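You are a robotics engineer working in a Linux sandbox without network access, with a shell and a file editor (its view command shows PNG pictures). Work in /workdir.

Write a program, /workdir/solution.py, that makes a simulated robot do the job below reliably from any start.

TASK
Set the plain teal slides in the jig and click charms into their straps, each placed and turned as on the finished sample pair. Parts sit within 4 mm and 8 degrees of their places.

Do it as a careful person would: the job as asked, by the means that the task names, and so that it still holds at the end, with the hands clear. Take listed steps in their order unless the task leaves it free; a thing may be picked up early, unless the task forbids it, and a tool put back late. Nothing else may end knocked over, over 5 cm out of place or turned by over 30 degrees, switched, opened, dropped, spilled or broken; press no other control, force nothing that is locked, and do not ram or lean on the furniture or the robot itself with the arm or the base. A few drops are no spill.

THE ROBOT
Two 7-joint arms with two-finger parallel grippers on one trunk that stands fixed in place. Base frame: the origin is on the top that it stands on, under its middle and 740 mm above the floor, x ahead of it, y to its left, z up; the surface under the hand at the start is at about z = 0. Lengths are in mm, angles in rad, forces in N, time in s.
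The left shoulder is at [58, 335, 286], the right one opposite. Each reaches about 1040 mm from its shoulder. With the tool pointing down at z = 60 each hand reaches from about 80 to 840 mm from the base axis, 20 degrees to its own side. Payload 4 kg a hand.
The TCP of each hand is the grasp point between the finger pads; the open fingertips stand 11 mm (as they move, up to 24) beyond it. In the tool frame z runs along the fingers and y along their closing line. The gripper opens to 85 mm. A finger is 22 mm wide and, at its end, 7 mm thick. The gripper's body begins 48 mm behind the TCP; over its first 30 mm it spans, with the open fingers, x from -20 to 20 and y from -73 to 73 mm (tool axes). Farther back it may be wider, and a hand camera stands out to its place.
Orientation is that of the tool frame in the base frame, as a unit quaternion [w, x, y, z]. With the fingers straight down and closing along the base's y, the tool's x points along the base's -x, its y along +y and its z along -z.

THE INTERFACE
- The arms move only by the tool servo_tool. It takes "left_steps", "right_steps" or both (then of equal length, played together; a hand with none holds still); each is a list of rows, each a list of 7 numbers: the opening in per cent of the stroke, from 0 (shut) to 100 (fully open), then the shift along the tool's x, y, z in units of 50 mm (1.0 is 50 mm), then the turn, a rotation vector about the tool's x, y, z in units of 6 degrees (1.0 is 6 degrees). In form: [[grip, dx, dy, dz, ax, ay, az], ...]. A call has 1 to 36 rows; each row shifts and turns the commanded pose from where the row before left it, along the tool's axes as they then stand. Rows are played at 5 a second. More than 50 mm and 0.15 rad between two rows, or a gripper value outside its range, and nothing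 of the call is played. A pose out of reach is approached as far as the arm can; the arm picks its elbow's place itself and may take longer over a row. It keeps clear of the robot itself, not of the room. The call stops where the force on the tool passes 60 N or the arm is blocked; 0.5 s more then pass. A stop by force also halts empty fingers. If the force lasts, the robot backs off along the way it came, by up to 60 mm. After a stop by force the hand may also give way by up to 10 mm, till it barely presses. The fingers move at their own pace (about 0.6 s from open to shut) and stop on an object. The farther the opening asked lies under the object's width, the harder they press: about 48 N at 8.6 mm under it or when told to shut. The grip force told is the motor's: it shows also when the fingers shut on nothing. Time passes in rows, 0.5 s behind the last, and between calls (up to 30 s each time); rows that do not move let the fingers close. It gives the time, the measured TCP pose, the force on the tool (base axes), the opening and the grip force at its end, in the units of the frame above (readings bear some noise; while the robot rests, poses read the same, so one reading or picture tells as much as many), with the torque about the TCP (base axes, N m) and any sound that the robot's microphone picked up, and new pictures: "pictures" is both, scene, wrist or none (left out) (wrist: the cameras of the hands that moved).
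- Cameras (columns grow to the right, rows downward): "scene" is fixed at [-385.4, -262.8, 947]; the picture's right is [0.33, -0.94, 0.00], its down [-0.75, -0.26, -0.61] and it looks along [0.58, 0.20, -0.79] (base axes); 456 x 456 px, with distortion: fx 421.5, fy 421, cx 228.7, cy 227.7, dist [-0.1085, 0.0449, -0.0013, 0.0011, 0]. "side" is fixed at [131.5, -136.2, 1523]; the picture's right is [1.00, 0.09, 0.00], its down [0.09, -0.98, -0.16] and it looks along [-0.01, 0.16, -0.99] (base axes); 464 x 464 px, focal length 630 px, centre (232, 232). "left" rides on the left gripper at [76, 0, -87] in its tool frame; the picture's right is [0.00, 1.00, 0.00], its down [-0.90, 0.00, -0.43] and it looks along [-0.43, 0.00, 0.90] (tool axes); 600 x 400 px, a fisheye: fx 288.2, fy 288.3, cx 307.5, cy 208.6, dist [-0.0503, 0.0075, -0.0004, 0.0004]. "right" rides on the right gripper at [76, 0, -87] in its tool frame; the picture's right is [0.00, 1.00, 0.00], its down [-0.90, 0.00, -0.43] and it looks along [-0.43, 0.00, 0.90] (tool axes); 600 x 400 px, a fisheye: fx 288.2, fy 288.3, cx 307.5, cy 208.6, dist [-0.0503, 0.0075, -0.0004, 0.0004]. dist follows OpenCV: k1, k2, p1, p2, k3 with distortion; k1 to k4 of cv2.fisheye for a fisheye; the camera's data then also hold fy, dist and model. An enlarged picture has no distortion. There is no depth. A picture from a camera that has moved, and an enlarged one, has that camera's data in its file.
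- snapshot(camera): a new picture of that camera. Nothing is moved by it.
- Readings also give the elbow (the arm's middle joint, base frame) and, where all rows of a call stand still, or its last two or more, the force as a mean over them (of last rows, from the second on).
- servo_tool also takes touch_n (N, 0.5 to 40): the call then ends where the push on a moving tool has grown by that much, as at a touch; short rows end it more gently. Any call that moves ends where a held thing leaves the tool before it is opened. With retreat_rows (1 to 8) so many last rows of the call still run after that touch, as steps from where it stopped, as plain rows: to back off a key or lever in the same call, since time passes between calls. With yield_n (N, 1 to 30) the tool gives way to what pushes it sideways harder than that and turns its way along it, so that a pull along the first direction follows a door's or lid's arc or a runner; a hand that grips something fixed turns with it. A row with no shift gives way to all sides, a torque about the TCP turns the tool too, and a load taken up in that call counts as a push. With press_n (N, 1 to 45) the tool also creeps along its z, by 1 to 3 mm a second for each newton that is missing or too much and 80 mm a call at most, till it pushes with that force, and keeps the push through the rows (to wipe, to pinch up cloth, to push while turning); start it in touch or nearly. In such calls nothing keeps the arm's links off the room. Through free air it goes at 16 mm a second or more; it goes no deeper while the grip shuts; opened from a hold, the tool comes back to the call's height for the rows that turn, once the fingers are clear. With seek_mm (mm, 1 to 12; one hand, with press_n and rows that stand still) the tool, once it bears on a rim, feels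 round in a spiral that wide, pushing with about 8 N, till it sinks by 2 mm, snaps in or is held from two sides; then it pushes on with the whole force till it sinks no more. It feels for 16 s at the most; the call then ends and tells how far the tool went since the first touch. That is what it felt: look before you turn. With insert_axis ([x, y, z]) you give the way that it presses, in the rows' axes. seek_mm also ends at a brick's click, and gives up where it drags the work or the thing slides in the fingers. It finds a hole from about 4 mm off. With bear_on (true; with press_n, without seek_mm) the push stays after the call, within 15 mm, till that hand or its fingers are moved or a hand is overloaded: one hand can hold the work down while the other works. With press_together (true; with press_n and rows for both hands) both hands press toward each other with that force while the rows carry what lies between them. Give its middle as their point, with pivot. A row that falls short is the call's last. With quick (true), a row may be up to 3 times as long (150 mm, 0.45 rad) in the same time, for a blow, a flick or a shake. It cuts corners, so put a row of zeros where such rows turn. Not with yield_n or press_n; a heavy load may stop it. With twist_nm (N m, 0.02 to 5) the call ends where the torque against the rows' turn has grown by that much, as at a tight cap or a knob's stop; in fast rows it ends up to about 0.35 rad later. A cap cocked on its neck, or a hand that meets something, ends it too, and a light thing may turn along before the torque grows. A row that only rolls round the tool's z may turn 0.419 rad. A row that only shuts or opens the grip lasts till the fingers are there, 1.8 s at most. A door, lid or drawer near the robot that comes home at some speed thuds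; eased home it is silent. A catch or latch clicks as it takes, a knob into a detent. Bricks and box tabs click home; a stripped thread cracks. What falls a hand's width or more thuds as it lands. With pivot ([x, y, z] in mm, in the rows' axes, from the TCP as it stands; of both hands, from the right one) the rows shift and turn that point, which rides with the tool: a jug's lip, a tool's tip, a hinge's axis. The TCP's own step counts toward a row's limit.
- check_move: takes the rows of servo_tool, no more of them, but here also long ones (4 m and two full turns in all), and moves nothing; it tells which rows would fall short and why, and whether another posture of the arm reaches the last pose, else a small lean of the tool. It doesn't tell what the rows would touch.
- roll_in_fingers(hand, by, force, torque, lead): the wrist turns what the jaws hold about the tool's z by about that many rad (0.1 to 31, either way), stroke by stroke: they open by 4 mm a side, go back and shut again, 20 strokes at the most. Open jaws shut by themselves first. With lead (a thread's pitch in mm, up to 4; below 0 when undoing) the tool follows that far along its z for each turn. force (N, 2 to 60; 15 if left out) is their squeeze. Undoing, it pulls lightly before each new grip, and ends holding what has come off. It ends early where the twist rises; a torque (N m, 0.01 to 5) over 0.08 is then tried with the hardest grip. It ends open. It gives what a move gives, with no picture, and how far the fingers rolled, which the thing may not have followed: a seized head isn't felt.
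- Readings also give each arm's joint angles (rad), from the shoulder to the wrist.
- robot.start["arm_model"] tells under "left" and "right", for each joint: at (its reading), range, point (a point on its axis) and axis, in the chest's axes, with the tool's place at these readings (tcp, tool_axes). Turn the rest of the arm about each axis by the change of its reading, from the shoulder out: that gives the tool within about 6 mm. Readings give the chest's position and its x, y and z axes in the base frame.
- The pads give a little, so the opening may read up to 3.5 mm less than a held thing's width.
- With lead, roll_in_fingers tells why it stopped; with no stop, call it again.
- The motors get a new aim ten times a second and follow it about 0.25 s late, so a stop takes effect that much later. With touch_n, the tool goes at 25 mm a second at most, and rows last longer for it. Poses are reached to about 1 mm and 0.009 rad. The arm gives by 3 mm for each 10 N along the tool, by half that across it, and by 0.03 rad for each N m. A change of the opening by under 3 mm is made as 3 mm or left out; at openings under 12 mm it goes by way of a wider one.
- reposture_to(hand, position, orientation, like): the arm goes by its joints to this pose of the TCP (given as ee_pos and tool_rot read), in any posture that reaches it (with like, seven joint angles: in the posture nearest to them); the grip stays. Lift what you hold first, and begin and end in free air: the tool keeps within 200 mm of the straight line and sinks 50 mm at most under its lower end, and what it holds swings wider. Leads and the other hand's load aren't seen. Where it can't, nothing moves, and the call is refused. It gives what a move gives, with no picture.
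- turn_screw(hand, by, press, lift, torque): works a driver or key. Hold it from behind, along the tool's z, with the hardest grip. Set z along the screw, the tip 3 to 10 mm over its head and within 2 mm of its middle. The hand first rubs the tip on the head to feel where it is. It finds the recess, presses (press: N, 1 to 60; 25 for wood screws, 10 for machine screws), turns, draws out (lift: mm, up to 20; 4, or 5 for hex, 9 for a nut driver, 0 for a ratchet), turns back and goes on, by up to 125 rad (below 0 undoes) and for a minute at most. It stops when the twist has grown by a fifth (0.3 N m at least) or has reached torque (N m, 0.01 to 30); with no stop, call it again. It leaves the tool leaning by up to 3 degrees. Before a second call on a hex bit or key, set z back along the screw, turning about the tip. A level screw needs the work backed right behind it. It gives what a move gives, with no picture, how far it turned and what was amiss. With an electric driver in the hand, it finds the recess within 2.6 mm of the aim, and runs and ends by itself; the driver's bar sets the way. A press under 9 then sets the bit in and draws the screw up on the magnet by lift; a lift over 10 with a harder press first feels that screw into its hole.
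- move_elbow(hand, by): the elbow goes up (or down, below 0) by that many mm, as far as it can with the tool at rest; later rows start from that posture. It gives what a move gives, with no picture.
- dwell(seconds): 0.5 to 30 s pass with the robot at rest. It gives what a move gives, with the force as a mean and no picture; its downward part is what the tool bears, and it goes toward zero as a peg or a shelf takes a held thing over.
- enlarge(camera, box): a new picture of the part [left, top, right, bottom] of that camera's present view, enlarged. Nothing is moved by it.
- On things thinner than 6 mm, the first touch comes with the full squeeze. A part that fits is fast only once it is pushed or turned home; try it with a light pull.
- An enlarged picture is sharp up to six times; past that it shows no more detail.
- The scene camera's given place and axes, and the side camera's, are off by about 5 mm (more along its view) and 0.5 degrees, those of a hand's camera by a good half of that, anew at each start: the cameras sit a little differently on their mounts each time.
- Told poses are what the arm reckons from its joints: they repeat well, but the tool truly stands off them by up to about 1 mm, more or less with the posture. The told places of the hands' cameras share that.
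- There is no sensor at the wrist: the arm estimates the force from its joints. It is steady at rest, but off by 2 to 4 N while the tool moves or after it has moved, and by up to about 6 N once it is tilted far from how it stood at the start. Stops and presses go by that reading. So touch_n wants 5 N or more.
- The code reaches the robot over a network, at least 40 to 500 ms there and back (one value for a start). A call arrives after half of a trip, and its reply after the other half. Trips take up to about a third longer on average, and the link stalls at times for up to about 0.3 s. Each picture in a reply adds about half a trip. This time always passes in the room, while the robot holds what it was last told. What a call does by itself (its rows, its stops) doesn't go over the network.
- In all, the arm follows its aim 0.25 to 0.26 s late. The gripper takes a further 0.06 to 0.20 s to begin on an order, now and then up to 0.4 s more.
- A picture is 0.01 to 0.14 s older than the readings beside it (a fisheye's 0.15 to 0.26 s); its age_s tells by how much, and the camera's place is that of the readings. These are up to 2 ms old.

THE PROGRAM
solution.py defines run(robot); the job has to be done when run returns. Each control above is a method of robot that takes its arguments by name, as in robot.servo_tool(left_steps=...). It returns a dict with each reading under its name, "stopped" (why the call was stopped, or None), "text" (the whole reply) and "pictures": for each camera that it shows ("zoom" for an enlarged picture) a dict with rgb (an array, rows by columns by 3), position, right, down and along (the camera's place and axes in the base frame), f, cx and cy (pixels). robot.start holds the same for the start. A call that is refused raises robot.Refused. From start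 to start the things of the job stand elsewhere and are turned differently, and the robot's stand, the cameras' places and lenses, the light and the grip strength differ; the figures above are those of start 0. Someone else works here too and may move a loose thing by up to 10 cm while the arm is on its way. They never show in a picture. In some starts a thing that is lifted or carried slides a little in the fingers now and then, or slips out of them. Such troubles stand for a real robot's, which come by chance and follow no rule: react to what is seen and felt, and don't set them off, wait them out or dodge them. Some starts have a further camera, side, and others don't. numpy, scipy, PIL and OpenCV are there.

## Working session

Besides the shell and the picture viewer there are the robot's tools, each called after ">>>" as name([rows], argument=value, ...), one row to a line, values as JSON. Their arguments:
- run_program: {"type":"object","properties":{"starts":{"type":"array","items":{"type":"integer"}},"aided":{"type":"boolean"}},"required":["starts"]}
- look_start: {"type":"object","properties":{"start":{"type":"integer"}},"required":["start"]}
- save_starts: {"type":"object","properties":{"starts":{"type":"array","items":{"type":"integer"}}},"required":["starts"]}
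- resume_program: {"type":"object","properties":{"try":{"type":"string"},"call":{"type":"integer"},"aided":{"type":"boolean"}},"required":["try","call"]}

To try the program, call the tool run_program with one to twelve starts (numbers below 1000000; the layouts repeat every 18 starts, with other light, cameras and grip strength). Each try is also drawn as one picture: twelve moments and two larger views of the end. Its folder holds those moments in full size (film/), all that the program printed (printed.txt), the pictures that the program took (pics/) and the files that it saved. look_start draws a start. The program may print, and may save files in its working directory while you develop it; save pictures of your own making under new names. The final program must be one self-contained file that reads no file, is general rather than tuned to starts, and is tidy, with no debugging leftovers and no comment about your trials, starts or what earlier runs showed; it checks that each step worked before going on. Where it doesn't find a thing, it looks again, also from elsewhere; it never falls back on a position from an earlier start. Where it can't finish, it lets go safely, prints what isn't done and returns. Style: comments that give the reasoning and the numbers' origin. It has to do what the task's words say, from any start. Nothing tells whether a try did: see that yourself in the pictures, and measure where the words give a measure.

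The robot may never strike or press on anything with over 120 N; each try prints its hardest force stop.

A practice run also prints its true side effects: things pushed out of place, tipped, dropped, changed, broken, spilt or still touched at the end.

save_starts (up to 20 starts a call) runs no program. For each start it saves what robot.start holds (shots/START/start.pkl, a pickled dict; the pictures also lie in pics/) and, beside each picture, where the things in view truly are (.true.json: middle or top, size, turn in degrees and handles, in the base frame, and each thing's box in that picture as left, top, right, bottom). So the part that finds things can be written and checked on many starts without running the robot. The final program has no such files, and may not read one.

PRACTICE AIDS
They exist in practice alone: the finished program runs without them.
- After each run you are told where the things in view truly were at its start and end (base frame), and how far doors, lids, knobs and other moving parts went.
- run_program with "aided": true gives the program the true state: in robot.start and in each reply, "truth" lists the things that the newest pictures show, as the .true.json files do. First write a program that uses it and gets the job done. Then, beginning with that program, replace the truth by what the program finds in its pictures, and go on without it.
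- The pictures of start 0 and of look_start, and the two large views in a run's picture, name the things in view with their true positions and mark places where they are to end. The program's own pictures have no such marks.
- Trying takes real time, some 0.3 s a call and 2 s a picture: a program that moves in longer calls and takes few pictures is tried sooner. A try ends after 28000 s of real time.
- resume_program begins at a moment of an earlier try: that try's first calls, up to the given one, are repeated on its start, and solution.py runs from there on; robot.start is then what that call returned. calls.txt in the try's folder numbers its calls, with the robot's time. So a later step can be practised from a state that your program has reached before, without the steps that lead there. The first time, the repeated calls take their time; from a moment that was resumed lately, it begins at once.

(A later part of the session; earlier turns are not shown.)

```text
1269  2550 inspect left [110   0   0] 200
1272  2555 inspect left [110 600   0] 200
1275  2562 inspect failed left [288.4  -3.   20. ] 32 the left hand finds no place to look from
1277  2572 inspect failed right [288.4  -3.   20. ] 32 the right hand finds no place to look from
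1280  2579 inspect left [400 300   0] 200
1286  2587 charm heart [ 632. -100.   10.] 0.0
1289  2599 inspect left [690 300   0] 200
1292  2603 inspect left [400   0   0] 200
1295  2607 inspect left [690   0   0] 200
Setback: no heart is to be seen.
1298  2611 inspect left [260.8 -61.5  37. ] 135
1298  2611 refit right slide [-2.6  2.  -0. ] [-0. -0.  0.] 0.95 470 [0 0]
1298  2611 refit Jig [0.1 2.5 0. ] [-0.  -0.  -0.2] 0.94 352 [0 0]
1298  2611 misfit right slide [-1.  -2.7  0. ] -0.01 abs [258.2 -59.5   9. ] [260.1  -3.8  -0. ]
1298  2611     truth plain teal right-foot slide [259.0, -60.0, 39.0] -90.0 0
1298  2611 take right slide left -0.07 lean 0.0 width 70
1302  2616 refit right slide [ 2.4 -0.2 -1.3] [-0.  -0.3  0.1] 0.95 382 [0 0]
1306  2625 shut 0.87 67.3 44.8
1313  2636 inspect left [259.2 -56.8  37. ] 135
1313  2636 refit right slide [ 0.4 -1.3 -0. ] [ 0.  -0.   0.1] 0.92 470 [0 0]
1313  2636 refit Jig [ 0.5 -1.2 -0. ] [-0.  -0.   0.1] 0.97 329 [0 0]
1313  2636 misfit right slide [-0.2 -0.1  0. ] 0.05 abs [259.7 -58.1   9. ] [260.7  -5.   -0. ]
1313  2636     truth plain teal right-foot slide [260.0, -58.0, 39.0] -90.0 0
1316  2639 inspect left [259.2  44.9  37. ] 135
1316  2639 refit left slide [-0.1  1.6 -0. ] [-0.  -0.   0.5] 0.82 426 [0 0]
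1316  2639 refit Jig [-0.2 -0.5 -0. ] [ 0. -0. -0.] 0.95 364 [0 0]
1316  2639 misfit left slide [-0.2 -1.   0. ] 0.9 abs [259.1  46.5   9. ] [260.4  -5.5  -0. ]
1316  2639     truth plain teal left-foot slide [259.0, 47.0, 39.0] -89.0 0
1322  2645 strap [98.9 96.6 95.9 96.3] fish charm heart charm star charm flower charm
1322  2645 check heart [[0.3 0.7]]
1322  2645 check flower [[0.4 1.4]]
1322  2645 check star [[0.6 1. ]]
1322  2645 check fish [[0.7 0.4]]
Not done: the heart charm on the left slide is not clicked in.
1324  2654 real 5210 cpu 670

start 68: the program ran to its end; ended at 2350 s after 1273 calls; force stops 0; side effects: none; picture: runs/036_start68/film.png
truly, at the start (base frame, mm): plain teal left-foot slide middle [258.0, 350.0, 30.0], turned 45.0 degrees; plain teal right-foot slide middle [249.0, 135.0, 30.0], turned -82.0 degrees; star charm middle [123.0, -259.0, 9.0], turned -46.0 degrees; heart charm middle [504.0, -257.0, 8.0], turned -115.0 degrees; fish charm middle [395.0, -189.0, 7.0], turned 159.0 degrees; flower charm middle [69.0, -64.0, 9.0], turned 20.0 degrees; flower charm middle [193.0, -360.0, 9.0], turned 5.0 degrees; star charm middle [380.0, -357.0, 9.0], turned 162.0 degrees; heart charm middle [124.0, -119.0, 11.0], turned -119.0 degrees; fish charm middle [315.0, -194.0, 9.0], turned -27.0 degrees; sandal strap middle [485.0, -620.0, 35.0], turned -95.0 degrees; left-foot massage sole middle [315.0, -545.0, 15.0], turned -92.0 degrees; large red knob middle [372.0, -661.0, 12.0], turned -90.0 degrees; sample sign middle [584.0, -275.0, 46.0], turned -90.0 degrees; finished left-foot sample middle [575.0, -2.0, 38.0], turned -90.0 degrees; cloud charm middle [415.0, -286.0, 15.0], turned -150.0 degrees
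truly, at the end (base frame, mm): plain teal left-foot slide middle [311.0, -4.0, 39.0], turned -89.0 degrees; plain teal right-foot slide middle [312.0, -108.0, 39.0], turned -90.0 degrees; star charm middle [362.0, 12.0, 70.0], turned -89.0 degrees; heart charm middle [361.0, -17.0, 70.0], turned -126.0 degrees; fish charm middle [326.0, 12.0, 70.0], turned -90.0 degrees; flower charm middle [362.0, -94.0, 70.0], turned -91.0 degrees; flower charm middle [326.0, -18.0, 70.0], turned 151.0 degrees; star charm middle [362.0, -124.0, 70.0], turned -162.0 degrees; heart charm middle [325.0, -94.0, 70.0], turned -79.0 degrees; fish charm middle [326.0, -123.0, 70.0], turned -91.0 degrees
6    9. ] [309.6 -55.7  -0. ]
1200  2224     truth plain teal right-foot slide [311.0, -108.0, 39.0] -90.0 0
1204  2228 inspect left [309.9  -3.8  37. ] 135
1204  2228 refit left slide [ 0.3 -0.6 -0. ] [-0. -0. -0.] 0.81 470 [0 0]
1204  2228 refit Jig [ 0.2  0.1 -0. ] [ 0.  -0.   0.1] 0.92 360 [0 0]
1204  2228 misfit left slide [ 1.1 -1.7  0. ] -0.64 abs [310.1  -4.4   9. ] [309.9 -55.6  -0. ]
1204  2228     truth plain teal left-foot slide [311.0, -4.0, 39.0] -91.0 0
1204  2228 take left slide left -0.07 lean 0.0 width 70
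1208  2234 refit left slide [ 3.3 -0.7 -2.1] [-0.6 -0.6 -0.3] 0.76 383 [ 1.4 -2.4]
1212  2245 shut 0.69 67.6 31.7
1219  2255 inspect left [309.   -2.6  37. ] 135
1219  2255 refit left slide [ 0.1  0.9 -0. ] [ 0.  -0.   0.5] 0.8 470 [ 1.4 -2.4]
1219  2255 refit Jig [-0.2  0.  -0. ] [ 0.  -0.  -0.1] 0.93 367 [0 0]
1219  2255 misfit left slide [0.2 0.9 0. ] 0.6 abs [309.1  -1.7   9. ] [309.7 -55.6  -0. ]
1219  2255     truth plain teal left-foot slide [310.0, -2.0, 39.0] -89.0 0
1224  2267   > servo_tool None ['heard: snap']
1224  2267 press 20 [ 0.  -0.3 -1. ] [-4.1  5.3 20.4] 1
1230  2276 press 20 [-0.3 -1.1 -1. ] [-1.9  5.5 19.9] 0
1231  2278 press 28 [-0.3 -1.2 -1.1] [-3.1  7.  29.7] 0
1232  2280 press 36 [-0.2 -1.3 -1.1] [-4.1  8.4 36. ] 0
1233  2282 press 45 [-0.1 -1.5 -1.1] [-5.9 11.  46.6] 0
1239  2292 press 20 [ 0.2 -0.3 -1. ] [-1.   4.2 19.9] 0
1240  2294 press 28 [ 0.3 -0.4 -1.1] [-2.4  4.5 29.7] 0
1241  2296 press 36 [ 0.4 -0.5 -1.1] [-3.5  5.7 35.8] 0
1242  2298 press 45 [ 0.6 -0.7 -1.1] [-5.6  8.1 46.2] 0
1248  2307 press 20 [ 0.2 -0.3 -0.9] [-2.7  4.6 19.9] 0
1249  2309 press 28 [ 0.3 -0.5 -0.9] [-3.9  6.5 27.1] 0
1250  2311 press 36 [ 0.4 -0.5 -1. ] [-4.8  7.  35. ] 0
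1251  2313 press 45 [ 0.5 -0.6 -1. ] [-7.   9.3 45.9] 0
1257  2322   > servo_tool None ['heard: snap']
1257  2322 press 20 [ 0.4 -0.1 -1.3] [-2.4  6.4 19.5] 1
1265  2332 strap [94.7 96.1 98.9 99. ] flower charm fish charm heart charm star charm
1265  2332 check heart [[ 2.1 37. ]]
1265  2332 check flower [[2.1 0.7]]
1265  2332 check star [[2.3 0.8]]
1265  2332 check fish [[2.4 0.4]]
1271  2342 strap [85.8 76.6 72.2 79.1] fish charm heart charm star charm flower charm
1271  2342 check heart [[ 0.9 10.1]]
1271  2342 check flower [[1.  0.5]]
1271  2342 check star [[0.8 0.3]]
1271  2342 check fish [[0.9 0.7]]
Not done: the heart charm on the left slide is not as on the sample; the heart charm on the right slide is not as on the sample.
1273  2350 real 4754 cpu 473

start 69: the program ran to its end; ended at 3147 s after 1822 calls; force stops 2, the hardest at 60 N; side effects: charm right heart on the floor; picture: runs/036_start69/film.png
truly, at the start (base frame, mm): plain teal left-foot slide middle [322.0, 397.0, 30.0], turned -50.0 degrees; plain teal right-foot slide middle [205.0, 213.0, 30.0], turned -94.0 degrees; star charm middle [113.0, -45.0, 9.0], turned 145.0 degrees; heart charm middle [240.0, -334.0, 8.0], turned 49.0 degrees; fish charm middle [6.0, -100.0, 7.0], turned 73.0 degrees; flower charm middle [84.0, -100.0, 9.0], turned -50.0 degrees; flower charm middle [84.0, 58.0, 9.0], turned 151.0 degrees; star charm middle [63.0, -247.0, 9.0], turned -37.0 degrees; heart charm middle [226.0, -308.0, 11.0], turned 175.0 degrees; fish charm middle [444.0, -201.0, 7.0], turned 78.0 degrees; finished left-foot sample middle [525.0, 48.0, 38.0], turned -90.0 degrees; sample sign middle [534.0, -225.0, 46.0], turned -90.0 degrees; cloud charm middle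 [365.0, -236.0, 15.0], turned -150.0 degrees; finished right-foot sample middle [525.0, -58.0, 38.0], turned -90.0 degrees; leaf charm middle [315.0, -185.0, 15.0], turned -75.0 degrees; charm rack middle [265.0, -210.0, 7.0], turned -90.0 degrees
truly, at the end (base frame, mm): plain teal left-foot slide middle [504.0, 301.0, 30.0], turned -47.0 degrees; plain teal right-foot slide middle [275.0, -160.0, 36.0], turned -100.0 degrees; star charm middle [531.0, 347.0, 62.0], turned -35.0 degrees; heart charm middle [292.0, -149.0, 67.0], turned -100.0 degrees; fish charm middle [6.0, -100.0, 7.0], turned 73.0 degrees; flower charm middle [328.0, -155.0, 64.0], turned -40.0 degrees; flower charm middle [84.0, 58.0, 9.0], turned 151.0 degrees; star charm middle [323.0, -154.0, 29.0], turned 69.0 degrees; heart charm middle [714.0, 233.0, -731.0], turned 134.0 degrees; fish charm middle [444.0, -201.0, 7.0], turned 78.0 degrees
  2997 inspect left [ 280. -124.   30.] 141
1724  2997 flat [ 281.9 -151.5   -0. ] -20.3 [0.35, 0.33, 0.3, 0.3]
1727  3000 inspect left [400   0   0] 200
1730  3004 inspect left [ 172. -120.   30.] 141
1730  3004 flat [ 203.9 -141.6   -0. ] -24.5 [0.33, 0.33, 0.32, 0.31]
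1733  3009 inspect left [ 172. -120.   30.] 141
1733  3009 flat [ 198.5 -137.     9. ] -15.9 [0.34, 0.3, 0.25, 0.21]
1736  3015 inspect left [110   0   0] 200
1741  3024 inspect right [ 400 -300    0] 200
1744  3028 inspect right [ 110 -300    0] 200
Setback: no slide is to be seen.
1747  3032 inspect right [258.7  -6.   -0. ] 170
1750  3035 inspect right [400   0   0] 200
1753  3039 inspect right [110   0   0] 200
1756  3043 inspect right [ 280. -124.   30.] 141
1756  3043 flat [ 271.4 -151.7   -0. ] 172.3 [0.43, 0.39, 0.38, 0.34]
1759  3046 inspect right [ 280. -124.   30.] 141
1759  3046 flat [ 224.9 -108.6   -0. ] -96.4 [0.3, 0.29, 0.27, 0.24]
1762  3049 inspect right [ 400 -300    0] 200
1765  3053 inspect right [ 110 -300    0] 200
1770  3061 inspect left [400 300   0] 200
1773  3066 inspect left [ 168. -132.   30.] 141
1773  3066 flat [ 200.9 -104.7    0. ] -99.5 [0.32, 0.32, 0.26, 0.24]
1776  3072 inspect left [ 168. -132.   30.] 141
1776  3072 flat [ 198.3 -136.6    9. ] -14.3 [0.32, 0.29, 0.27, 0.25]
1779  3076 inspect left [110 300   0] 200
1783  3084 inspect left [690   0   0] 200
1788  3092 inspect right [ 690 -300    0] 200
1794  3101 inspect left [690 300   0] 200
1797  3107 inspect left [ 204. -132.   30.] 141
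1797  3107 flat [ 209.9 -140.6    0. ] -14.2 [0.38, 0.35, 0.32, 0.29]
1800  3111 inspect left [ 204. -132.   30.] 141
1800  3111 flat [ 278.5 -143.4    9. ] 166.5 [0.37, 0.36, 0.33, 0.29]
1803  3115 inspect left [400   0   0] 200
1806  3120 inspect left [ 340. -116.   30.] 141
1806  3120 flat [ 275.5 -151.3    0. ] 171.2 [0.45, 0.4, 0.39, 0.31]
1809  3124 inspect left [ 340. -116.   30.] 141
1809  3124 flat [ 271.8 -149.    -0. ] 168.3 [0.41, 0.39, 0.38, 0.38]
1812  3128 inspect left [110   0   0] 200
1817  3137 inspect right [ 400 -300    0] 200
1820  3141 inspect right [ 110 -300    0] 200
Setback: no slide is to be seen.
Not done: a charm has popped out again; the right slide is not in the jig; the left slide is not in the jig; the flower charm on the left slide is not clicked in; the star charm on the right slide is not clicked in; the fish charm on the left slide is not clicked in; the fish charm on the right slide is not clicked in.
1822  3147 real 6275 cpu 679

start 70: the program ran to its end; ended at 2911 s after 1820 calls; force stops 2, the hardest at 60 N; side effects: none; picture: runs/036_start70/film.png
truly, at the start (base frame, mm): plain teal left-foot slide middle [361.0, 299.0, 30.0], turned 76.0 degrees; plain teal right-foot slide middle [271.0, 132.0, 30.0], turned -69.0 degrees; star charm middle [347.0, -408.0, 9.0], turned 131.0 degrees; heart charm middle [55.0, -197.0, 8.0], turned -139.0 degrees; fish charm middle [431.0, 102.0, 7.0], turned -84.0 degrees; flower charm middle [167.0, -16.0, 9.0], turned -78.0 degrees; flower charm middle [117.0, -118.0, 9.0], turned -74.0 degrees; star charm middle [438.0, -181.0, 9.0], turned -128.0 degrees; heart charm middle [487.0, -244.0, 11.0], turned 156.0 degrees; fish charm middle [416.0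, -358.0, 7.0], turned 159.0 degrees; cloud charm middle [415.0, -286.0, 15.0], turned -150.0 degrees; sample sign middle [584.0, -275.0, 46.0], turned -90.0 degrees; leaf charm middle [365.0, -235.0, 15.0], turned -75.0 degrees; finished left-foot sample middle [575.0, -2.0, 38.0], turned -90.0 degrees; charm rack middle [315.0, -260.0, 7.0], turned -90.0 degrees; finished right-foot sample middle [575.0, -108.0, 38.0], turned -90.0 degrees
truly, at the end (base frame, mm): plain teal left-foot slide middle [276.0, -33.0, 46.0], turned -54.0 degrees; plain teal right-foot slide middle [384.0, 4.0, 80.0], turned 17.0 degrees; star charm middle [347.0, -408.0, 9.0], turned 131.0 degrees; heart charm middle [383.0, 17.0, 16.0], turned -31.0 degrees; fish charm middle [443.0, 354.0, 9.0], turned -78.0 degrees; flower charm middle [296.0, -34.0, 76.0], turned -54.0 degrees; flower charm middle [223.0, -126.0, 17.0], turned -39.0 degrees; star charm middle [438.0, -181.0, 9.0], turned -128.0 degrees; heart charm middle [326.0, -13.0, 75.0], turned 4.0 degrees; fish charm middle [416.0, -358.0, 7.0], turned 159.0 degrees
pect left [690 300   0] 200
1728  2783 inspect left [432. -52.  30.] 141
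1728  2783 flat [462.6 -39.7   9. ] -55.0 [0.36, 0.28, 0.21, 0.2]
1731  2788 inspect left [432. -52.  30.] 141
1731  2788 flat [435.6 -78.2   0. ] 25.9 [0.33, 0.33, 0.32, 0.26]
1734  2790 inspect left [400   0   0] 200
1737  2794 inspect left [328.  80.  30.] 141
1740  2796 inspect left [110   0   0] 200
1745  2804 inspect right [ 400 -300    0] 200
1749  2809 inspect right [ 110 -300    0] 200
Setback: no slide is to be seen.
1752  2815 inspect right [308.6 -54.8  -0. ] 170
1752  2815     truth plain teal left-foot slide [276.0, -33.0, 46.0] -54.0 5
1752  2815     truth plain teal right-foot slide [384.0, 4.0, 80.0] 17.0 125
1752  2815     truth heart charm [383.0, 17.0, 16.0] -31.0 90
1752  2815     truth flower charm [296.0, -34.0, 76.0] -54.0 5
1752  2815     truth flower charm [223.0, -126.0, 17.0] -39.0 42
1752  2815     truth heart charm [326.0, -13.0, 75.0] 4.0 5
1755  2818 inspect right [400   0   0] 200
1758  2821 inspect right [110   0   0] 200
1761  2826 inspect right [ 400 -300    0] 200
1764  2830 inspect right [ 110 -300    0] 200
1767  2834 inspect right [328.  80.  30.] 141
1772  2842 inspect left [400 300   0] 200
1775  2847 inspect left [428. -72.  30.] 141
1775  2847 flat [460.6 -44.2   9. ] -50.0 [0.26, 0.25, 0.23, 0.15]
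1778  2851 inspect left [428. -72.  30.] 141
1778  2851 flat [444.4 -61.2  -0. ] -18.7 [0.32, 0.31, 0.27, 0.27]
1781  2856 inspect left [690   0   0] 200
1784  2860 inspect left [110 300   0] 200
1789  2868 inspect right [ 690 -300    0] 200
1794  2875 inspect left [690 300   0] 200
1797  2880 inspect left [432. -52.  30.] 141
1797  2880 flat [462.3 -39.8   9. ] -54.5 [0.27, 0.26, 0.24, 0.22]
1800  2884 inspect left [432. -52.  30.] 141
1800  2884 flat [418.8 -67.1   0. ] -94.2 [0.34, 0.27, 0.23, 0.22]
1803  2887 inspect left [400   0   0] 200
1806  2891 inspect left [328.  80.  30.] 141
1809  2894 inspect left [110   0   0] 200
1814  2902 inspect right [ 400 -300    0] 200
1818  2906 inspect right [ 110 -300    0] 200
Setback: no slide is to be seen.
Not done: a charm has popped out again; the right slide is not in the jig; the left slide is not in the jig; the flower charm on the right slide is not clicked in; the star charm on the right slide is not clicked in; the star charm on the left slide is not clicked in; the fish charm on the right slide is not clicked in; the fish charm on the left slide is not clicked in.
1820  2911 real 5969 cpu 638

start 71: the program ran to its end; ended at 3201 s after 1588 calls; force stops 0; side effects: none; picture: runs/036_start71/film.png
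truly, at the start (base frame, mm): plain teal left-foot slide middle [307.0, 412.0, 30.0], turned 163.0 degrees; plain teal right-foot slide middle [334.0, 201.0, 30.0], turned -74.0 degrees; star charm middle [463.0, -325.0, 9.0], turned 137.0 degrees; heart charm middle [299.0, -347.0, 8.0], turned -45.0 degrees; fish charm middle [341.0, -278.0, 7.0], turned -28.0 degrees; flower charm middle [138.0, -34.0, 9.0], turned 142.0 degrees; flower charm middle [442.0, -119.0, 7.0], turned 34.0 degrees; star charm middle [307.0, -138.0, 11.0], turned 81.0 degrees; heart charm middle [254.0, -268.0, 14.0], turned 101.0 degrees; fish charm middle [493.0, -189.0, 7.0], turned -160.0 degrees; finished left-foot sample middle [575.0, 48.0, 38.0], turned -90.0 degrees; sample sign middle [584.0, -225.0, 46.0], turned -90.0 degrees; sandal strap middle [485.0, -570.0, 35.0], turned -95.0 degrees; cloud charm middle [415.0, -236.0, 15.0], turned -150.0 degrees; finished right-foot sample middle [575.0, -58.0, 38.0], turned -90.0 degrees; left-foot massage sole middle [315.0, -495.0, 15.0], turned -92.0 degrees
truly, at the end (base frame, mm): plain teal left-foot slide middle [334.0, 81.0, 46.0], turned -43.0 degrees; plain teal right-foot slide middle [312.0, -57.0, 39.0], turned -90.0 degrees; star charm middle [230.0, 198.0, 10.0], turned -88.0 degrees; heart charm middle [353.0, 98.0, 83.0], turned 130.0 degrees; fish charm middle [341.0, -278.0, 7.0], turned -28.0 degrees; flower charm middle [333.0, 91.0, 86.0], turned -139.0 degrees; flower charm middle [362.0, -43.0, 70.0], turned -146.0 degrees; star charm middle [358.0, 129.0, 77.0], turned -32.0 degrees; heart charm middle [325.0, -43.0, 70.0], turned -102.0 degrees; fish charm middle [468.0, 481.0, 9.0], turned -48.0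 degrees; leaf charm middle [365.0, -185.0, 15.0], turned -75.0 degrees; charm rack middle [315.0, -210.0, 7.0], turned -90.0 degrees; cloud charm middle [415.0, -236.0, 15.0], turned -150.0 degrees; finished right-foot sample middle [575.0, -58.0, 38.0], turned -90.0 degrees; finished left-foot sample middle [575.0, 48.0, 38.0], turned -90.0 degrees; sample sign middle [584.0, -225.0, 46.0], turned -90.0 degrees
 try: return _misfit(self, slide)
                ~~~~~~~^^^^^^^^^^^^^
  File "solution.py", line 2055, in misfit
    view, = self.survey.look(pos(slide.pose) + Slide.LIP * EZ, 135, 300)
            ~~~~~~~~~~~~~~~~^^^^^^^^^^^^^^^^^^^^^^^^^^^^^^^^^^^^^^^^^^^^
  File "solution.py", line 1363, in look
    views.append(hand.inspect(point, radius, distance, [*others, *views]))
                 ~~~~~~~~~~~~^^^^^^^^^^^^^^^^^^^^^^^^^^^^^^^^^^^^^^^^^^^^
  File "solution.py", line 2396, in inspect
    try: v = _inspect(self, point, radius, distance, others)
             ~~~~~~~~^^^^^^^^^^^^^^^^^^^^^^^^^^^^^^^^^^^^^^^
  File "solution.py", line 1084, in inspect
    self.set_opening(STROKE)
    ~~~~~~~~~~~~~~~~^^^^^^^^
  File "solution.py", line 967, in set_opening
    if self.play(self.aim[None], rest=3):
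       ~~~~~~~~~^^^^^^^^^^^^^^^^^^^^^^^^
  File "solution.py", line 931, in play
    stopped = self.link.call("servo_tool", **steps, **options)["stopped"]
              ~~~~~~~~~~~~~~^^^^^^^^^^^^^^^^^^^^^^^^^^^^^^^^^^
  File "solution.py", line 2383, in call
    if self.state['clock'] > LIMIT: raise RuntimeError('dev time limit')
                                    ^^^^^^^^^^^^^^^^^^^^^^^^^^^^^^^^^^^^
RuntimeError: dev time limit

During handling of the above exception, another exception occurred:

Traceback (most recent call last):
  File "solution.py", line 2423, in run
    try: _run(robot)
         ~~~~^^^^^^^
  File "solution.py", line 2367, in run
    hand.park()
    ~~~~~~~~~^^
  File "solution.py", line 1034, in park
    self.travel(self.arm.forward(posture[None])[0][0])
    ~~~~~~~~~~~^^^^^^^^^^^^^^^^^^^^^^^^^^^^^^^^^^^^^^^
  File "solution.py", line 1001, in travel
    if self.head_for(goal):
       ~~~~~~~~~~~~~^^^^^^
  File "solution.py", line 985, in head_for
    if (path := self.leg(goal)) is None:
                ~~~~~~~~^^^^^^
  File "solution.py", line 911, in leg
    if len(postures) == len(path) and self.allowed(path):
                                      ~~~~~~~~~~~~^^^^^^
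  File "solution.py", line 884, in allowed
    return "fall short" not in self.link.call("check_move", **{f"{self.name}_steps": rows})["text"]
                               ~~~~~~~~~~~~~~^^^^^^^^^^^^^^^^^^^^^^^^^^^^^^^^^^^^^^^^^^^^^^
  File "solution.py", line 2383, in call
    if self.state['clock'] > LIMIT: raise RuntimeError('dev time limit')
                                    ^^^^^^^^^^^^^^^^^^^^^^^^^^^^^^^^^^^^
RuntimeError: dev time limit

1590  3201 real 6670 cpu 860

start 72: the program ran to its end; ended at 2489 s after 1357 calls; force stops 0; side effects: none; picture: runs/036_start72/film.png
truly, at the start (base frame, mm): plain teal left-foot slide middle [387.0, 458.0, 30.0], turned 146.0 degrees; plain teal right-foot slide middle [234.0, 222.0, 30.0], turned -100.0 degrees; star charm middle [66.0, -211.0, 9.0], turned -134.0 degrees; heart charm middle [290.0, -289.0, 8.0], turned -41.0 degrees; fish charm middle [163.0, -286.0, 7.0], turned -37.0 degrees; flower charm middle [457.0, -95.0, 9.0], turned 46.0 degrees; flower charm middle [351.0, -90.0, 9.0], turned -42.0 degrees; star charm middle [247.0, -239.0, 9.0], turned -37.0 degrees; heart charm middle [155.0, -52.0, 11.0], turned -153.0 degrees; fish charm middle [190.0, -91.0, 7.0], turned -72.0 degrees; cloud charm middle [415.0, -186.0, 15.0], turned -150.0 degrees; sample sign middle [584.0, -175.0, 46.0], turned -90.0 degrees; finished left-foot sample middle [575.0, 98.0, 38.0], turned -90.0 degrees; leaf charm middle [365.0, -135.0, 15.0], turned -75.0 degrees; charm rack middle [315.0, -160.0, 7.0], turned -90.0 degrees; finished right-foot sample middle [575.0, -8.0, 38.0], turned -90.0 degrees
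truly, at the end (base frame, mm): plain teal left-foot slide middle [310.0, 99.0, 39.0], turned -90.0 degrees; plain teal right-foot slide middle [311.0, -6.0, 39.0], turned -89.0 degrees; star charm middle [361.0, 115.0, 70.0], turned -18.0 degrees; heart charm middle [321.0, 45.0, 25.0], turned 172.0 degrees; fish charm middle [325.0, -21.0, 70.0], turned -90.0 degrees; flower charm middle [324.0, 85.0, 70.0], turned 90.0 degrees; flower charm middle [361.0, 9.0, 70.0], turned -89.0 degrees; star charm middle [361.0, -20.0, 70.0], turned 55.0 degrees; heart charm middle [324.0, 9.0, 70.0], turned -88.0 degrees; fish charm middle [325.0, 114.0, 70.0], turned -91.0 degrees
264  2343 refit left slide [0.3 1.3 0. ] [-0.  -0.  -0.2] 0.8 469 [ 1.4 -2.4]
1264  2343 refit Jig [-0.1  1.   0. ] [ 0.  -0.   0.1] 0.85 395 [0 0]
1264  2343 misfit left slide [-0.9  0.5  0. ] -0.5 abs [308.4  99.7   9. ] [310.1  46.2  -0. ]
1264  2343     truth plain teal left-foot slide [309.0, 98.0, 39.0] -90.0 0
1269  2353 press 20 [  1.2   2.1 -20.4] [0.3 1.2 6.2] 0
1270  2355 press 28 [  1.8   2.2 -33.2] [ 0.9 -2.7 24. ] 0
1271  2357 press 36 [  1.8   2.6 -35.3] [-3.1 -5.1 37. ] 0
1272  2359 press 45 [  1.8   2.5 -36. ] [-4.8 -7.8 46.2] 0
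1278  2367 press 20 [ 0.2  0.2 -0.6] [-2.  -5.  20.3] 0
1279  2369 press 28 [ 0.3  0.4 -0.6] [-3.2 -7.  27.9] 0
1280  2371 press 36 [ 0.4  0.6 -0.7] [-4.6 -9.3 35.3] 0
1281  2372 press 45 [ 0.6  0.8 -0.7] [ -6.4 -10.6  44.5] 0
1287  2381 press 20 [ 0.2  0.7 -0.6] [-2.  -5.3 20.1] 0
1288  2383 press 28 [ 0.5  1.  -0.6] [-3.1 -8.3 27.5] 0
1289  2384 press 36 [ 0.9  1.5 -0.6] [-4.7 -9.9 36.1] 0
1290  2386 press 45 [ 1.   1.7 -0.6] [ -5.4 -11.5  44.2] 0
1296  2394 press 20 [ 0.3  0.5 -0.8] [-3.  -5.5 19.8] 0
1297  2396 press 28 [ 0.4  0.6 -0.8] [-4.3 -7.8 26.9] 0
1298  2398 press 36 [ 0.5  0.8 -0.9] [ -5.6 -10.5  35.8] 0
1299  2400 press 45 [ 0.7  0.9 -0.6] [ -6.7 -12.1  45. ] 0
1305  2409 press 20 [-0.3 -0.3 -0.7] [-2.1 -2.8 19.9] 0
1306  2410 press 28 [-0.4  0.  -0.8] [-3.8 -5.1 28.3] 0
1307  2412 press 36 [-0.3  0.2 -0.9] [-4.8 -6.4 35.4] 0
1308  2414 press 45 [-0.2  0.4 -1. ] [-5.4 -8.5 43.7] 0
1314  2423 press 20 [ 0.7 -0.5 -0.6] [-2.2 -1.8 19.2] 0
1315  2424 press 28 [ 0.3 -0.3 -0.7] [-3.2 -4.5 28. ] 0
1316  2426 press 36 [ 0.6 -0.1 -0.7] [-4.1 -6.5 36.3] 0
1317  2428 press 45 [ 0.6  0.  -0.7] [-5.3 -8.6 44.5] 0
1323  2436 press 20 [ 0.7  0.6 -0.7] [-3.2 -4.8 18.7] 0
1324  2438 press 28 [ 0.8  0.6 -0.8] [-4.4 -7.1 28.7] 0
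1325  2440 press 36 [ 1.1  0.5 -0.9] [-5.3 -8.8 36.9] 0
1326  2441 press 45 [ 1.   0.4 -1. ] [ -6.7 -10.6  44.6] 0
1332  2450 press 20 [-0.5  0.6 -0.7] [-2.  -2.9 20.4] 0
1333  2452 press 28 [-0.5  0.6 -0.7] [-3.7 -4.8 29.3] 0
1334  2454 press 36 [-0.5  0.6 -0.7] [-4.8 -6.4 35.8] 0
1335  2455 press 45 [-0.4  0.6 -0.8] [-6.9 -8.8 47. ] 0
1343  2463 strap [86.7 88.4  0.  88.1] flower charm fish charm heart charm star charm
1349  2475 strap [87.4 88.9  0.  94.8] flower charm fish charm heart charm star charm
1355  2482 strap [96.5 95.   0.  97.9] flower charm fish charm heart charm star charm
Not done: the job was broken off, as the charms on a strap can't be made out.
1357  2489 real 5385 cpu 776

start 75: the program ran to its end; ended at 3014 s after 1743 calls; force stops 0; side effects: none; picture: runs/036_start75/film.png
truly, at the start (base frame, mm): plain teal left-foot slide middle [345.0, 476.0, 30.0], turned -168.0 degrees; plain teal right-foot slide middle [325.0, 211.0, 30.0], turned 82.0 degrees; star charm middle [139.0, -255.0, 9.0], turned 39.0 degrees; heart charm middle [141.0, 4.0, 8.0], turned -39.0 degrees; fish charm middle [268.0, -88.0, 7.0], turned 31.0 degrees; flower charm middle [462.0, -244.0, 9.0], turned 136.0 degrees; flower charm middle [243.0, -253.0, 9.0], turned -118.0 degrees; star charm middle [412.0, -92.0, 10.0], turned -1.0 degrees; heart charm middle [475.0, -121.0, 11.0], turned 50.0 degrees; fish charm middle [87.0, -207.0, 7.0], turned 126.0 degrees; cloud charm middle [415.0, -186.0, 15.0], turned -150.0 degrees; sample sign middle [584.0, -175.0, 46.0], turned -90.0 degrees; leaf charm middle [365.0, -135.0, 15.0], turned -75.0 degrees; sandal strap middle [485.0, -520.0, 35.0], turned -95.0 degrees; charm rack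 middle [315.0, -160.0, 7.0], turned -90.0 degrees; left-foot massage sole middle [315.0, -445.0, 15.0], turned -92.0 degrees
truly, at the end (base frame, mm): plain teal left-foot slide middle [258.0, 162.0, 44.0], turned -22.0 degrees; plain teal right-foot slide middle [336.0, 265.0, 66.0], turned -26.0 degrees; star charm middle [499.0, 296.0, 9.0], turned 123.0 degrees; heart charm middle [335.0, 101.0, 16.0], turned -48.0 degrees; fish charm middle [268.0, -88.0, 7.0], turned 31.0 degrees; flower charm middle [279.0, 176.0, 71.0], turned -82.0 degrees; flower charm middle [327.0, 500.0, 11.0], turned -47.0 degrees; star charm middle [264.0, 220.0, 64.0], turned 49.0 degrees; heart charm middle [336.0, 295.0, 90.0], turned -16.0 degrees; fish charm middle [87.0, -207.0, 7.0], turned 126.0 degrees
1]
1654  2888 inspect left [110 300   0] 200
Setback: no slide is to be seen.
1657  2892 inspect left [310.3  45.1  -0. ] 170
1657  2892     truth plain teal left-foot slide [258.0, 162.0, 44.0] -22.0 12
1657  2892     truth heart charm [335.0, 101.0, 16.0] -48.0 90
1660  2896 inspect left [264. 176.  30.] 141
1660  2896 flat [260.7 166.    9. ] 68.9 [0.52, 0.35, 0.35, 0.31]
1663  2900 inspect left [264. 176.  30.] 141
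1663  2900 flat [293.5 208.6  -0. ] -134.6 [0.38, 0.35, 0.32, 0.32]
1666  2903 inspect left [340. 272.  30.] 141
1666  2903 flat [336.6 276.7  -0. ] 58.4 [0.39, 0.35, 0.33, 0.31]
1669  2907 inspect left [340. 272.  30.] 141
1669  2907 flat [330.2 261.1  -0. ] -123.4 [0.28, 0.27, 0.26, 0.23]
1672  2911 inspect left [400   0   0] 200
1675  2914 inspect left [110   0   0] 200
1678  2920 inspect left [400 300   0] 200
1681  2923 inspect left [110 300   0] 200
1686  2931 inspect right [ 400 -300    0] 200
1689  2935 inspect right [690   0   0] 200
1692  2939 inspect right [ 110 -300    0] 200
1697  2947 inspect left [690 300   0] 200
1702  2954 inspect right [ 690 -300    0] 200
1705  2959 inspect right [320. 252.  30.] 141
1705  2959 flat [334.4 249.9  -0. ] -120.5 [0.39, 0.38, 0.36, 0.34]
1708  2963 inspect right [320. 252.  30.] 141
1708  2963 flat [307.7 258.5   0. ] -110.8 [0.32, 0.3, 0.29, 0.29]
1711  2967 inspect right [400   0   0] 200
1714  2972 inspect right [256. 160.  30.] 141
1714  2972 flat [259.1 167.    9. ] 67.1 [0.45, 0.37, 0.36, 0.28]
1717  2976 inspect right [256. 160.  30.] 141
1717  2976 flat [272.2 167.    0. ] 66.4 [0.41, 0.35, 0.34, 0.29]
1720  2979 inspect right [110   0   0] 200
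1725  2988 inspect left [376. 348.  30.] 141
1725  2988 flat [318.9 246.2  -0. ] -108.3 [0.38, 0.33, 0.3, 0.28]
1728  2992 inspect left [376. 348.  30.] 141
1728  2992 flat [340.5 242.9   0. ] 80.1 [0.4, 0.39, 0.39, 0.31]
1731  2994 inspect left [400 300   0] 200
1734  3000 inspect left [192.  48.  30.] 141
1734  3000 flat [239.1  58.    9. ] 88.2 [0.36, 0.3, 0.29, 0.27]
1738  3005 inspect left [192.  48.  30.] 141
1738  3005 flat [192.8 141.3   0. ] -45.0 [0.26, 0.26, 0.22, 0.18]
1741  3008 inspect left [110 300   0] 200
Setback: no slide is to be seen.
Not done: a charm has popped out again; the right slide is not in the jig; the left slide is not in the jig; the star charm on the right slide is not clicked in; the fish charm on the left slide is not clicked in; the fish charm on the right slide is not clicked in.
1743  3014 real 5960 cpu 712

start 76: the program ran to its end; ended at 1022 s after 597 calls; force stops 0; side effects: none; picture: runs/036_start76/film.png
truly, at the start (base frame, mm): plain teal left-foot slide middle [461.0, 411.0, 30.0], turned -121.0 degrees; plain teal right-foot slide middle [342.0, 249.0, 30.0], turned -87.0 degrees; star charm middle [37.0, -163.0, 9.0], turned -153.0 degrees; heart charm middle [479.0, -201.0, 8.0], turned 158.0 degrees; fish charm middle [444.0, -31.0, 7.0], turned 164.0 degrees; flower charm middle [333.0, -301.0, 9.0], turned -40.0 degrees; flower charm middle [512.0, -118.0, 9.0], turned -178.0 degrees; star charm middle [462.0, -112.0, 9.0], turned 152.0 degrees; heart charm middle [183.0, 204.0, 11.0], turned 80.0 degrees; fish charm middle [395.0, -290.0, 7.0], turned 178.0 degrees; leaf charm middle [365.0, -135.0, 15.0], turned -75.0 degrees; cloud charm middle [415.0, -186.0, 15.0],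 turned -150.0 degrees; sample sign middle [584.0, -175.0, 46.0], turned -90.0 degrees; finished right-foot sample middle [575.0, -8.0, 38.0], turned -90.0 degrees; charm rack middle [315.0, -160.0, 7.0], turned -90.0 degrees; finished left-foot sample middle [575.0, 98.0, 38.0], turned -90.0 degrees
truly, at the end (base frame, mm): plain teal left-foot slide middle [310.0, 99.0, 39.0], turned -90.0 degrees; plain teal right-foot slide middle [310.0, -7.0, 39.0], turned -89.0 degrees; star charm middle [361.0, -23.0, 70.0], turned -161.0 degrees; heart charm middle [323.0, 7.0, 70.0], turned -89.0 degrees; fish charm middle [324.0, -22.0, 70.0], turned -90.0 degrees; flower charm middle [360.0, 8.0, 70.0], turned -29.0 degrees; flower charm middle [324.0, 84.0, 70.0], turned -148.0 degrees; star charm middle [360.0, 114.0, 70.0], turned 55.0 degrees; heart charm middle [360.0, 84.0, 70.0], turned -90.0 degrees; fish charm middle [324.0, 114.0, 70.0], turned -90.0 degrees
-4.5 24.9] 1
 516   898 ===== the fish charm on the right slide
 520   902 inspect right [311.7  44.2  -0. ] 170
 520   902     truth plain teal left-foot slide [310.0, 99.0, 39.0] -90.0 0
 520   902     truth plain teal right-foot slide [309.0, -7.0, 39.0] -89.0 0
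 523   905 inspect right [400   0   0] 200
 527   911 inspect right [110   0   0] 200
 533   921 inspect left [400 300   0] 200
 539   926 charm fish [520. 246.  10.] 0.9 [522.4 244.1   7.4] [-0.7  0.7 -0. ]
 539   926 plan: handover to right slide
 539   926 take fish charm left 0.93 lean 1.0 width 6.0
 543   937 refit fish charm [-0.3  0.2  0.1] [-0.1 -0.2  0.4] 0.89 95 [0 0]
 546   943 shut 0.64 5.9 34.9
 549   949 take fish charm right 1.91 lean 45.0 width 14.2
 553   958 refit fish charm [-0.1 -1.3 -1.1] [-0.5  0.1 -0.8] 0.97 150 [0 0]
 556   963 shut 0.73 14.0 36.3
 563   974 refit fish charm [ 0.5 -0.2 -0.2] [-0.6  0.8 -0.7] 0.91 121 [0 0]
 564   974 refit right slide [-3.3 -1.4 -0. ] [ 0.  -0.  -0.2] 1.0 26 [-1.4  2.4]
 566   979 insert short 1.63 [ 0.8 -0.2  6.6] [0. 0. 0.]
 569   982 refit fish charm [0.8 0.3 0.4] [ 1.6 -0.1 -0.5] 0.97 149 [0 0]
 569   982 offset 1.8 1.7
 574   990   > servo_tool None ['heard: snap']
 574   990 press 20 [ 0.7  0.7 -2.8] [-2.8 -4.8 21.6] 1
 579   996 inspect right [308.6  -8.5  37. ] 135
 579   996 refit right slide [ 0.7  0.5 -0. ] [-0.   0.  -0.4] 0.88 469 [0 0]
 579   996 refit Jig [-1.6  0.3 -0. ] [ 0.   0.  -0.3] 0.9 313 [0 0]
 579   996 misfit right slide [0.1 0.4 0. ] 0.71 abs [309.3  -8.1   9. ] [310.1  44.5  -0. ]
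 579   996     truth plain teal right-foot slide [310.0, -7.0, 39.0] -89.0 0
 582   999 inspect right [309.   96.9  37. ] 135
 582   999 refit left slide [ 0.4  1.8 -0. ] [-0.   0.  -0.3] 0.93 469 [0 0]
 582   999 refit Jig [-0.2  0.2  0. ] [ 0.  0. -0.] 0.83 375 [0 0]
 582   999 misfit left slide [0.1 0.9 0. ] -0.22 abs [309.4  98.6   9. ] [310.   44.7  -0. ]
 582   999     truth plain teal left-foot slide [310.0, 99.0, 39.0] -90.0 0
 589  1006 strap [96.6 89.2 94.  97.2] flower charm fish charm heart charm star charm
 589  1006 check heart [[0.4 0.3]]
 589  1006 check flower [[0.3 0.1]]
 589  1006 check star [[0.2 0.2]]
 589  1006 check fish [[0.3 0.1]]
 595  1014 strap [ 98.5  97.4 100.   94.6] fish charm heart charm star charm flower charm
 595  1014 check heart [[0.7 0.3]]
 595  1014 check flower [[0.5 0. ]]
 595  1014 check star [[0.3 0.2]]
 595  1014 check fish [[0.5 0.9]]
Both slides are finished.
 597  1022 real 2152 cpu 214
```

```bash
cd /workdir && ls && ls dev && wc -l dev/p*.py
```

```text
cam.py
data
dev
dev_bak1
dev_bak_018
dev_bak_019
dev_bak_030
dev_bak_031
dev_bak_033
mont.py
pics
runs
shots
solution.py
start0
calls.py
cues.py
d_dev.py
d_drop.py
d_log.py
d_seat.py
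d_truth.py
dbg.py
ed.py
fake.py
final.py
full.sh
h.py
he_left.pkl
he_right.pkl
jt.py
mk.sh
p0_doc.py
p1_geom.py
p2_parts.py
p3_vision.py
p4_motion.py
p5_things.py
p6_survey.py
p7_plan.py
p8_job.py
rv.py
sim.py
sim2.py
sim3.py
sims.sh
tab.py
v.py
w.py
wide.py
x1.py
x10.py
x11.py
x12.py
x13.py
x14.py
x2.py
x3.py
x4.py
x5.py
x6.py
x7.py
x8.py
x9.py
x_base.py
x_kin.py
    14 dev/p0_doc.py
   127 dev/p1_geom.py
   199 dev/p2_parts.py
   211 dev/p3_vision.py
   566 dev/p4_motion.py
   138 dev/p5_things.py
   309 dev/p6_survey.py
   230 dev/p7_plan.py
   588 dev/p8_job.py
  2382 total
```

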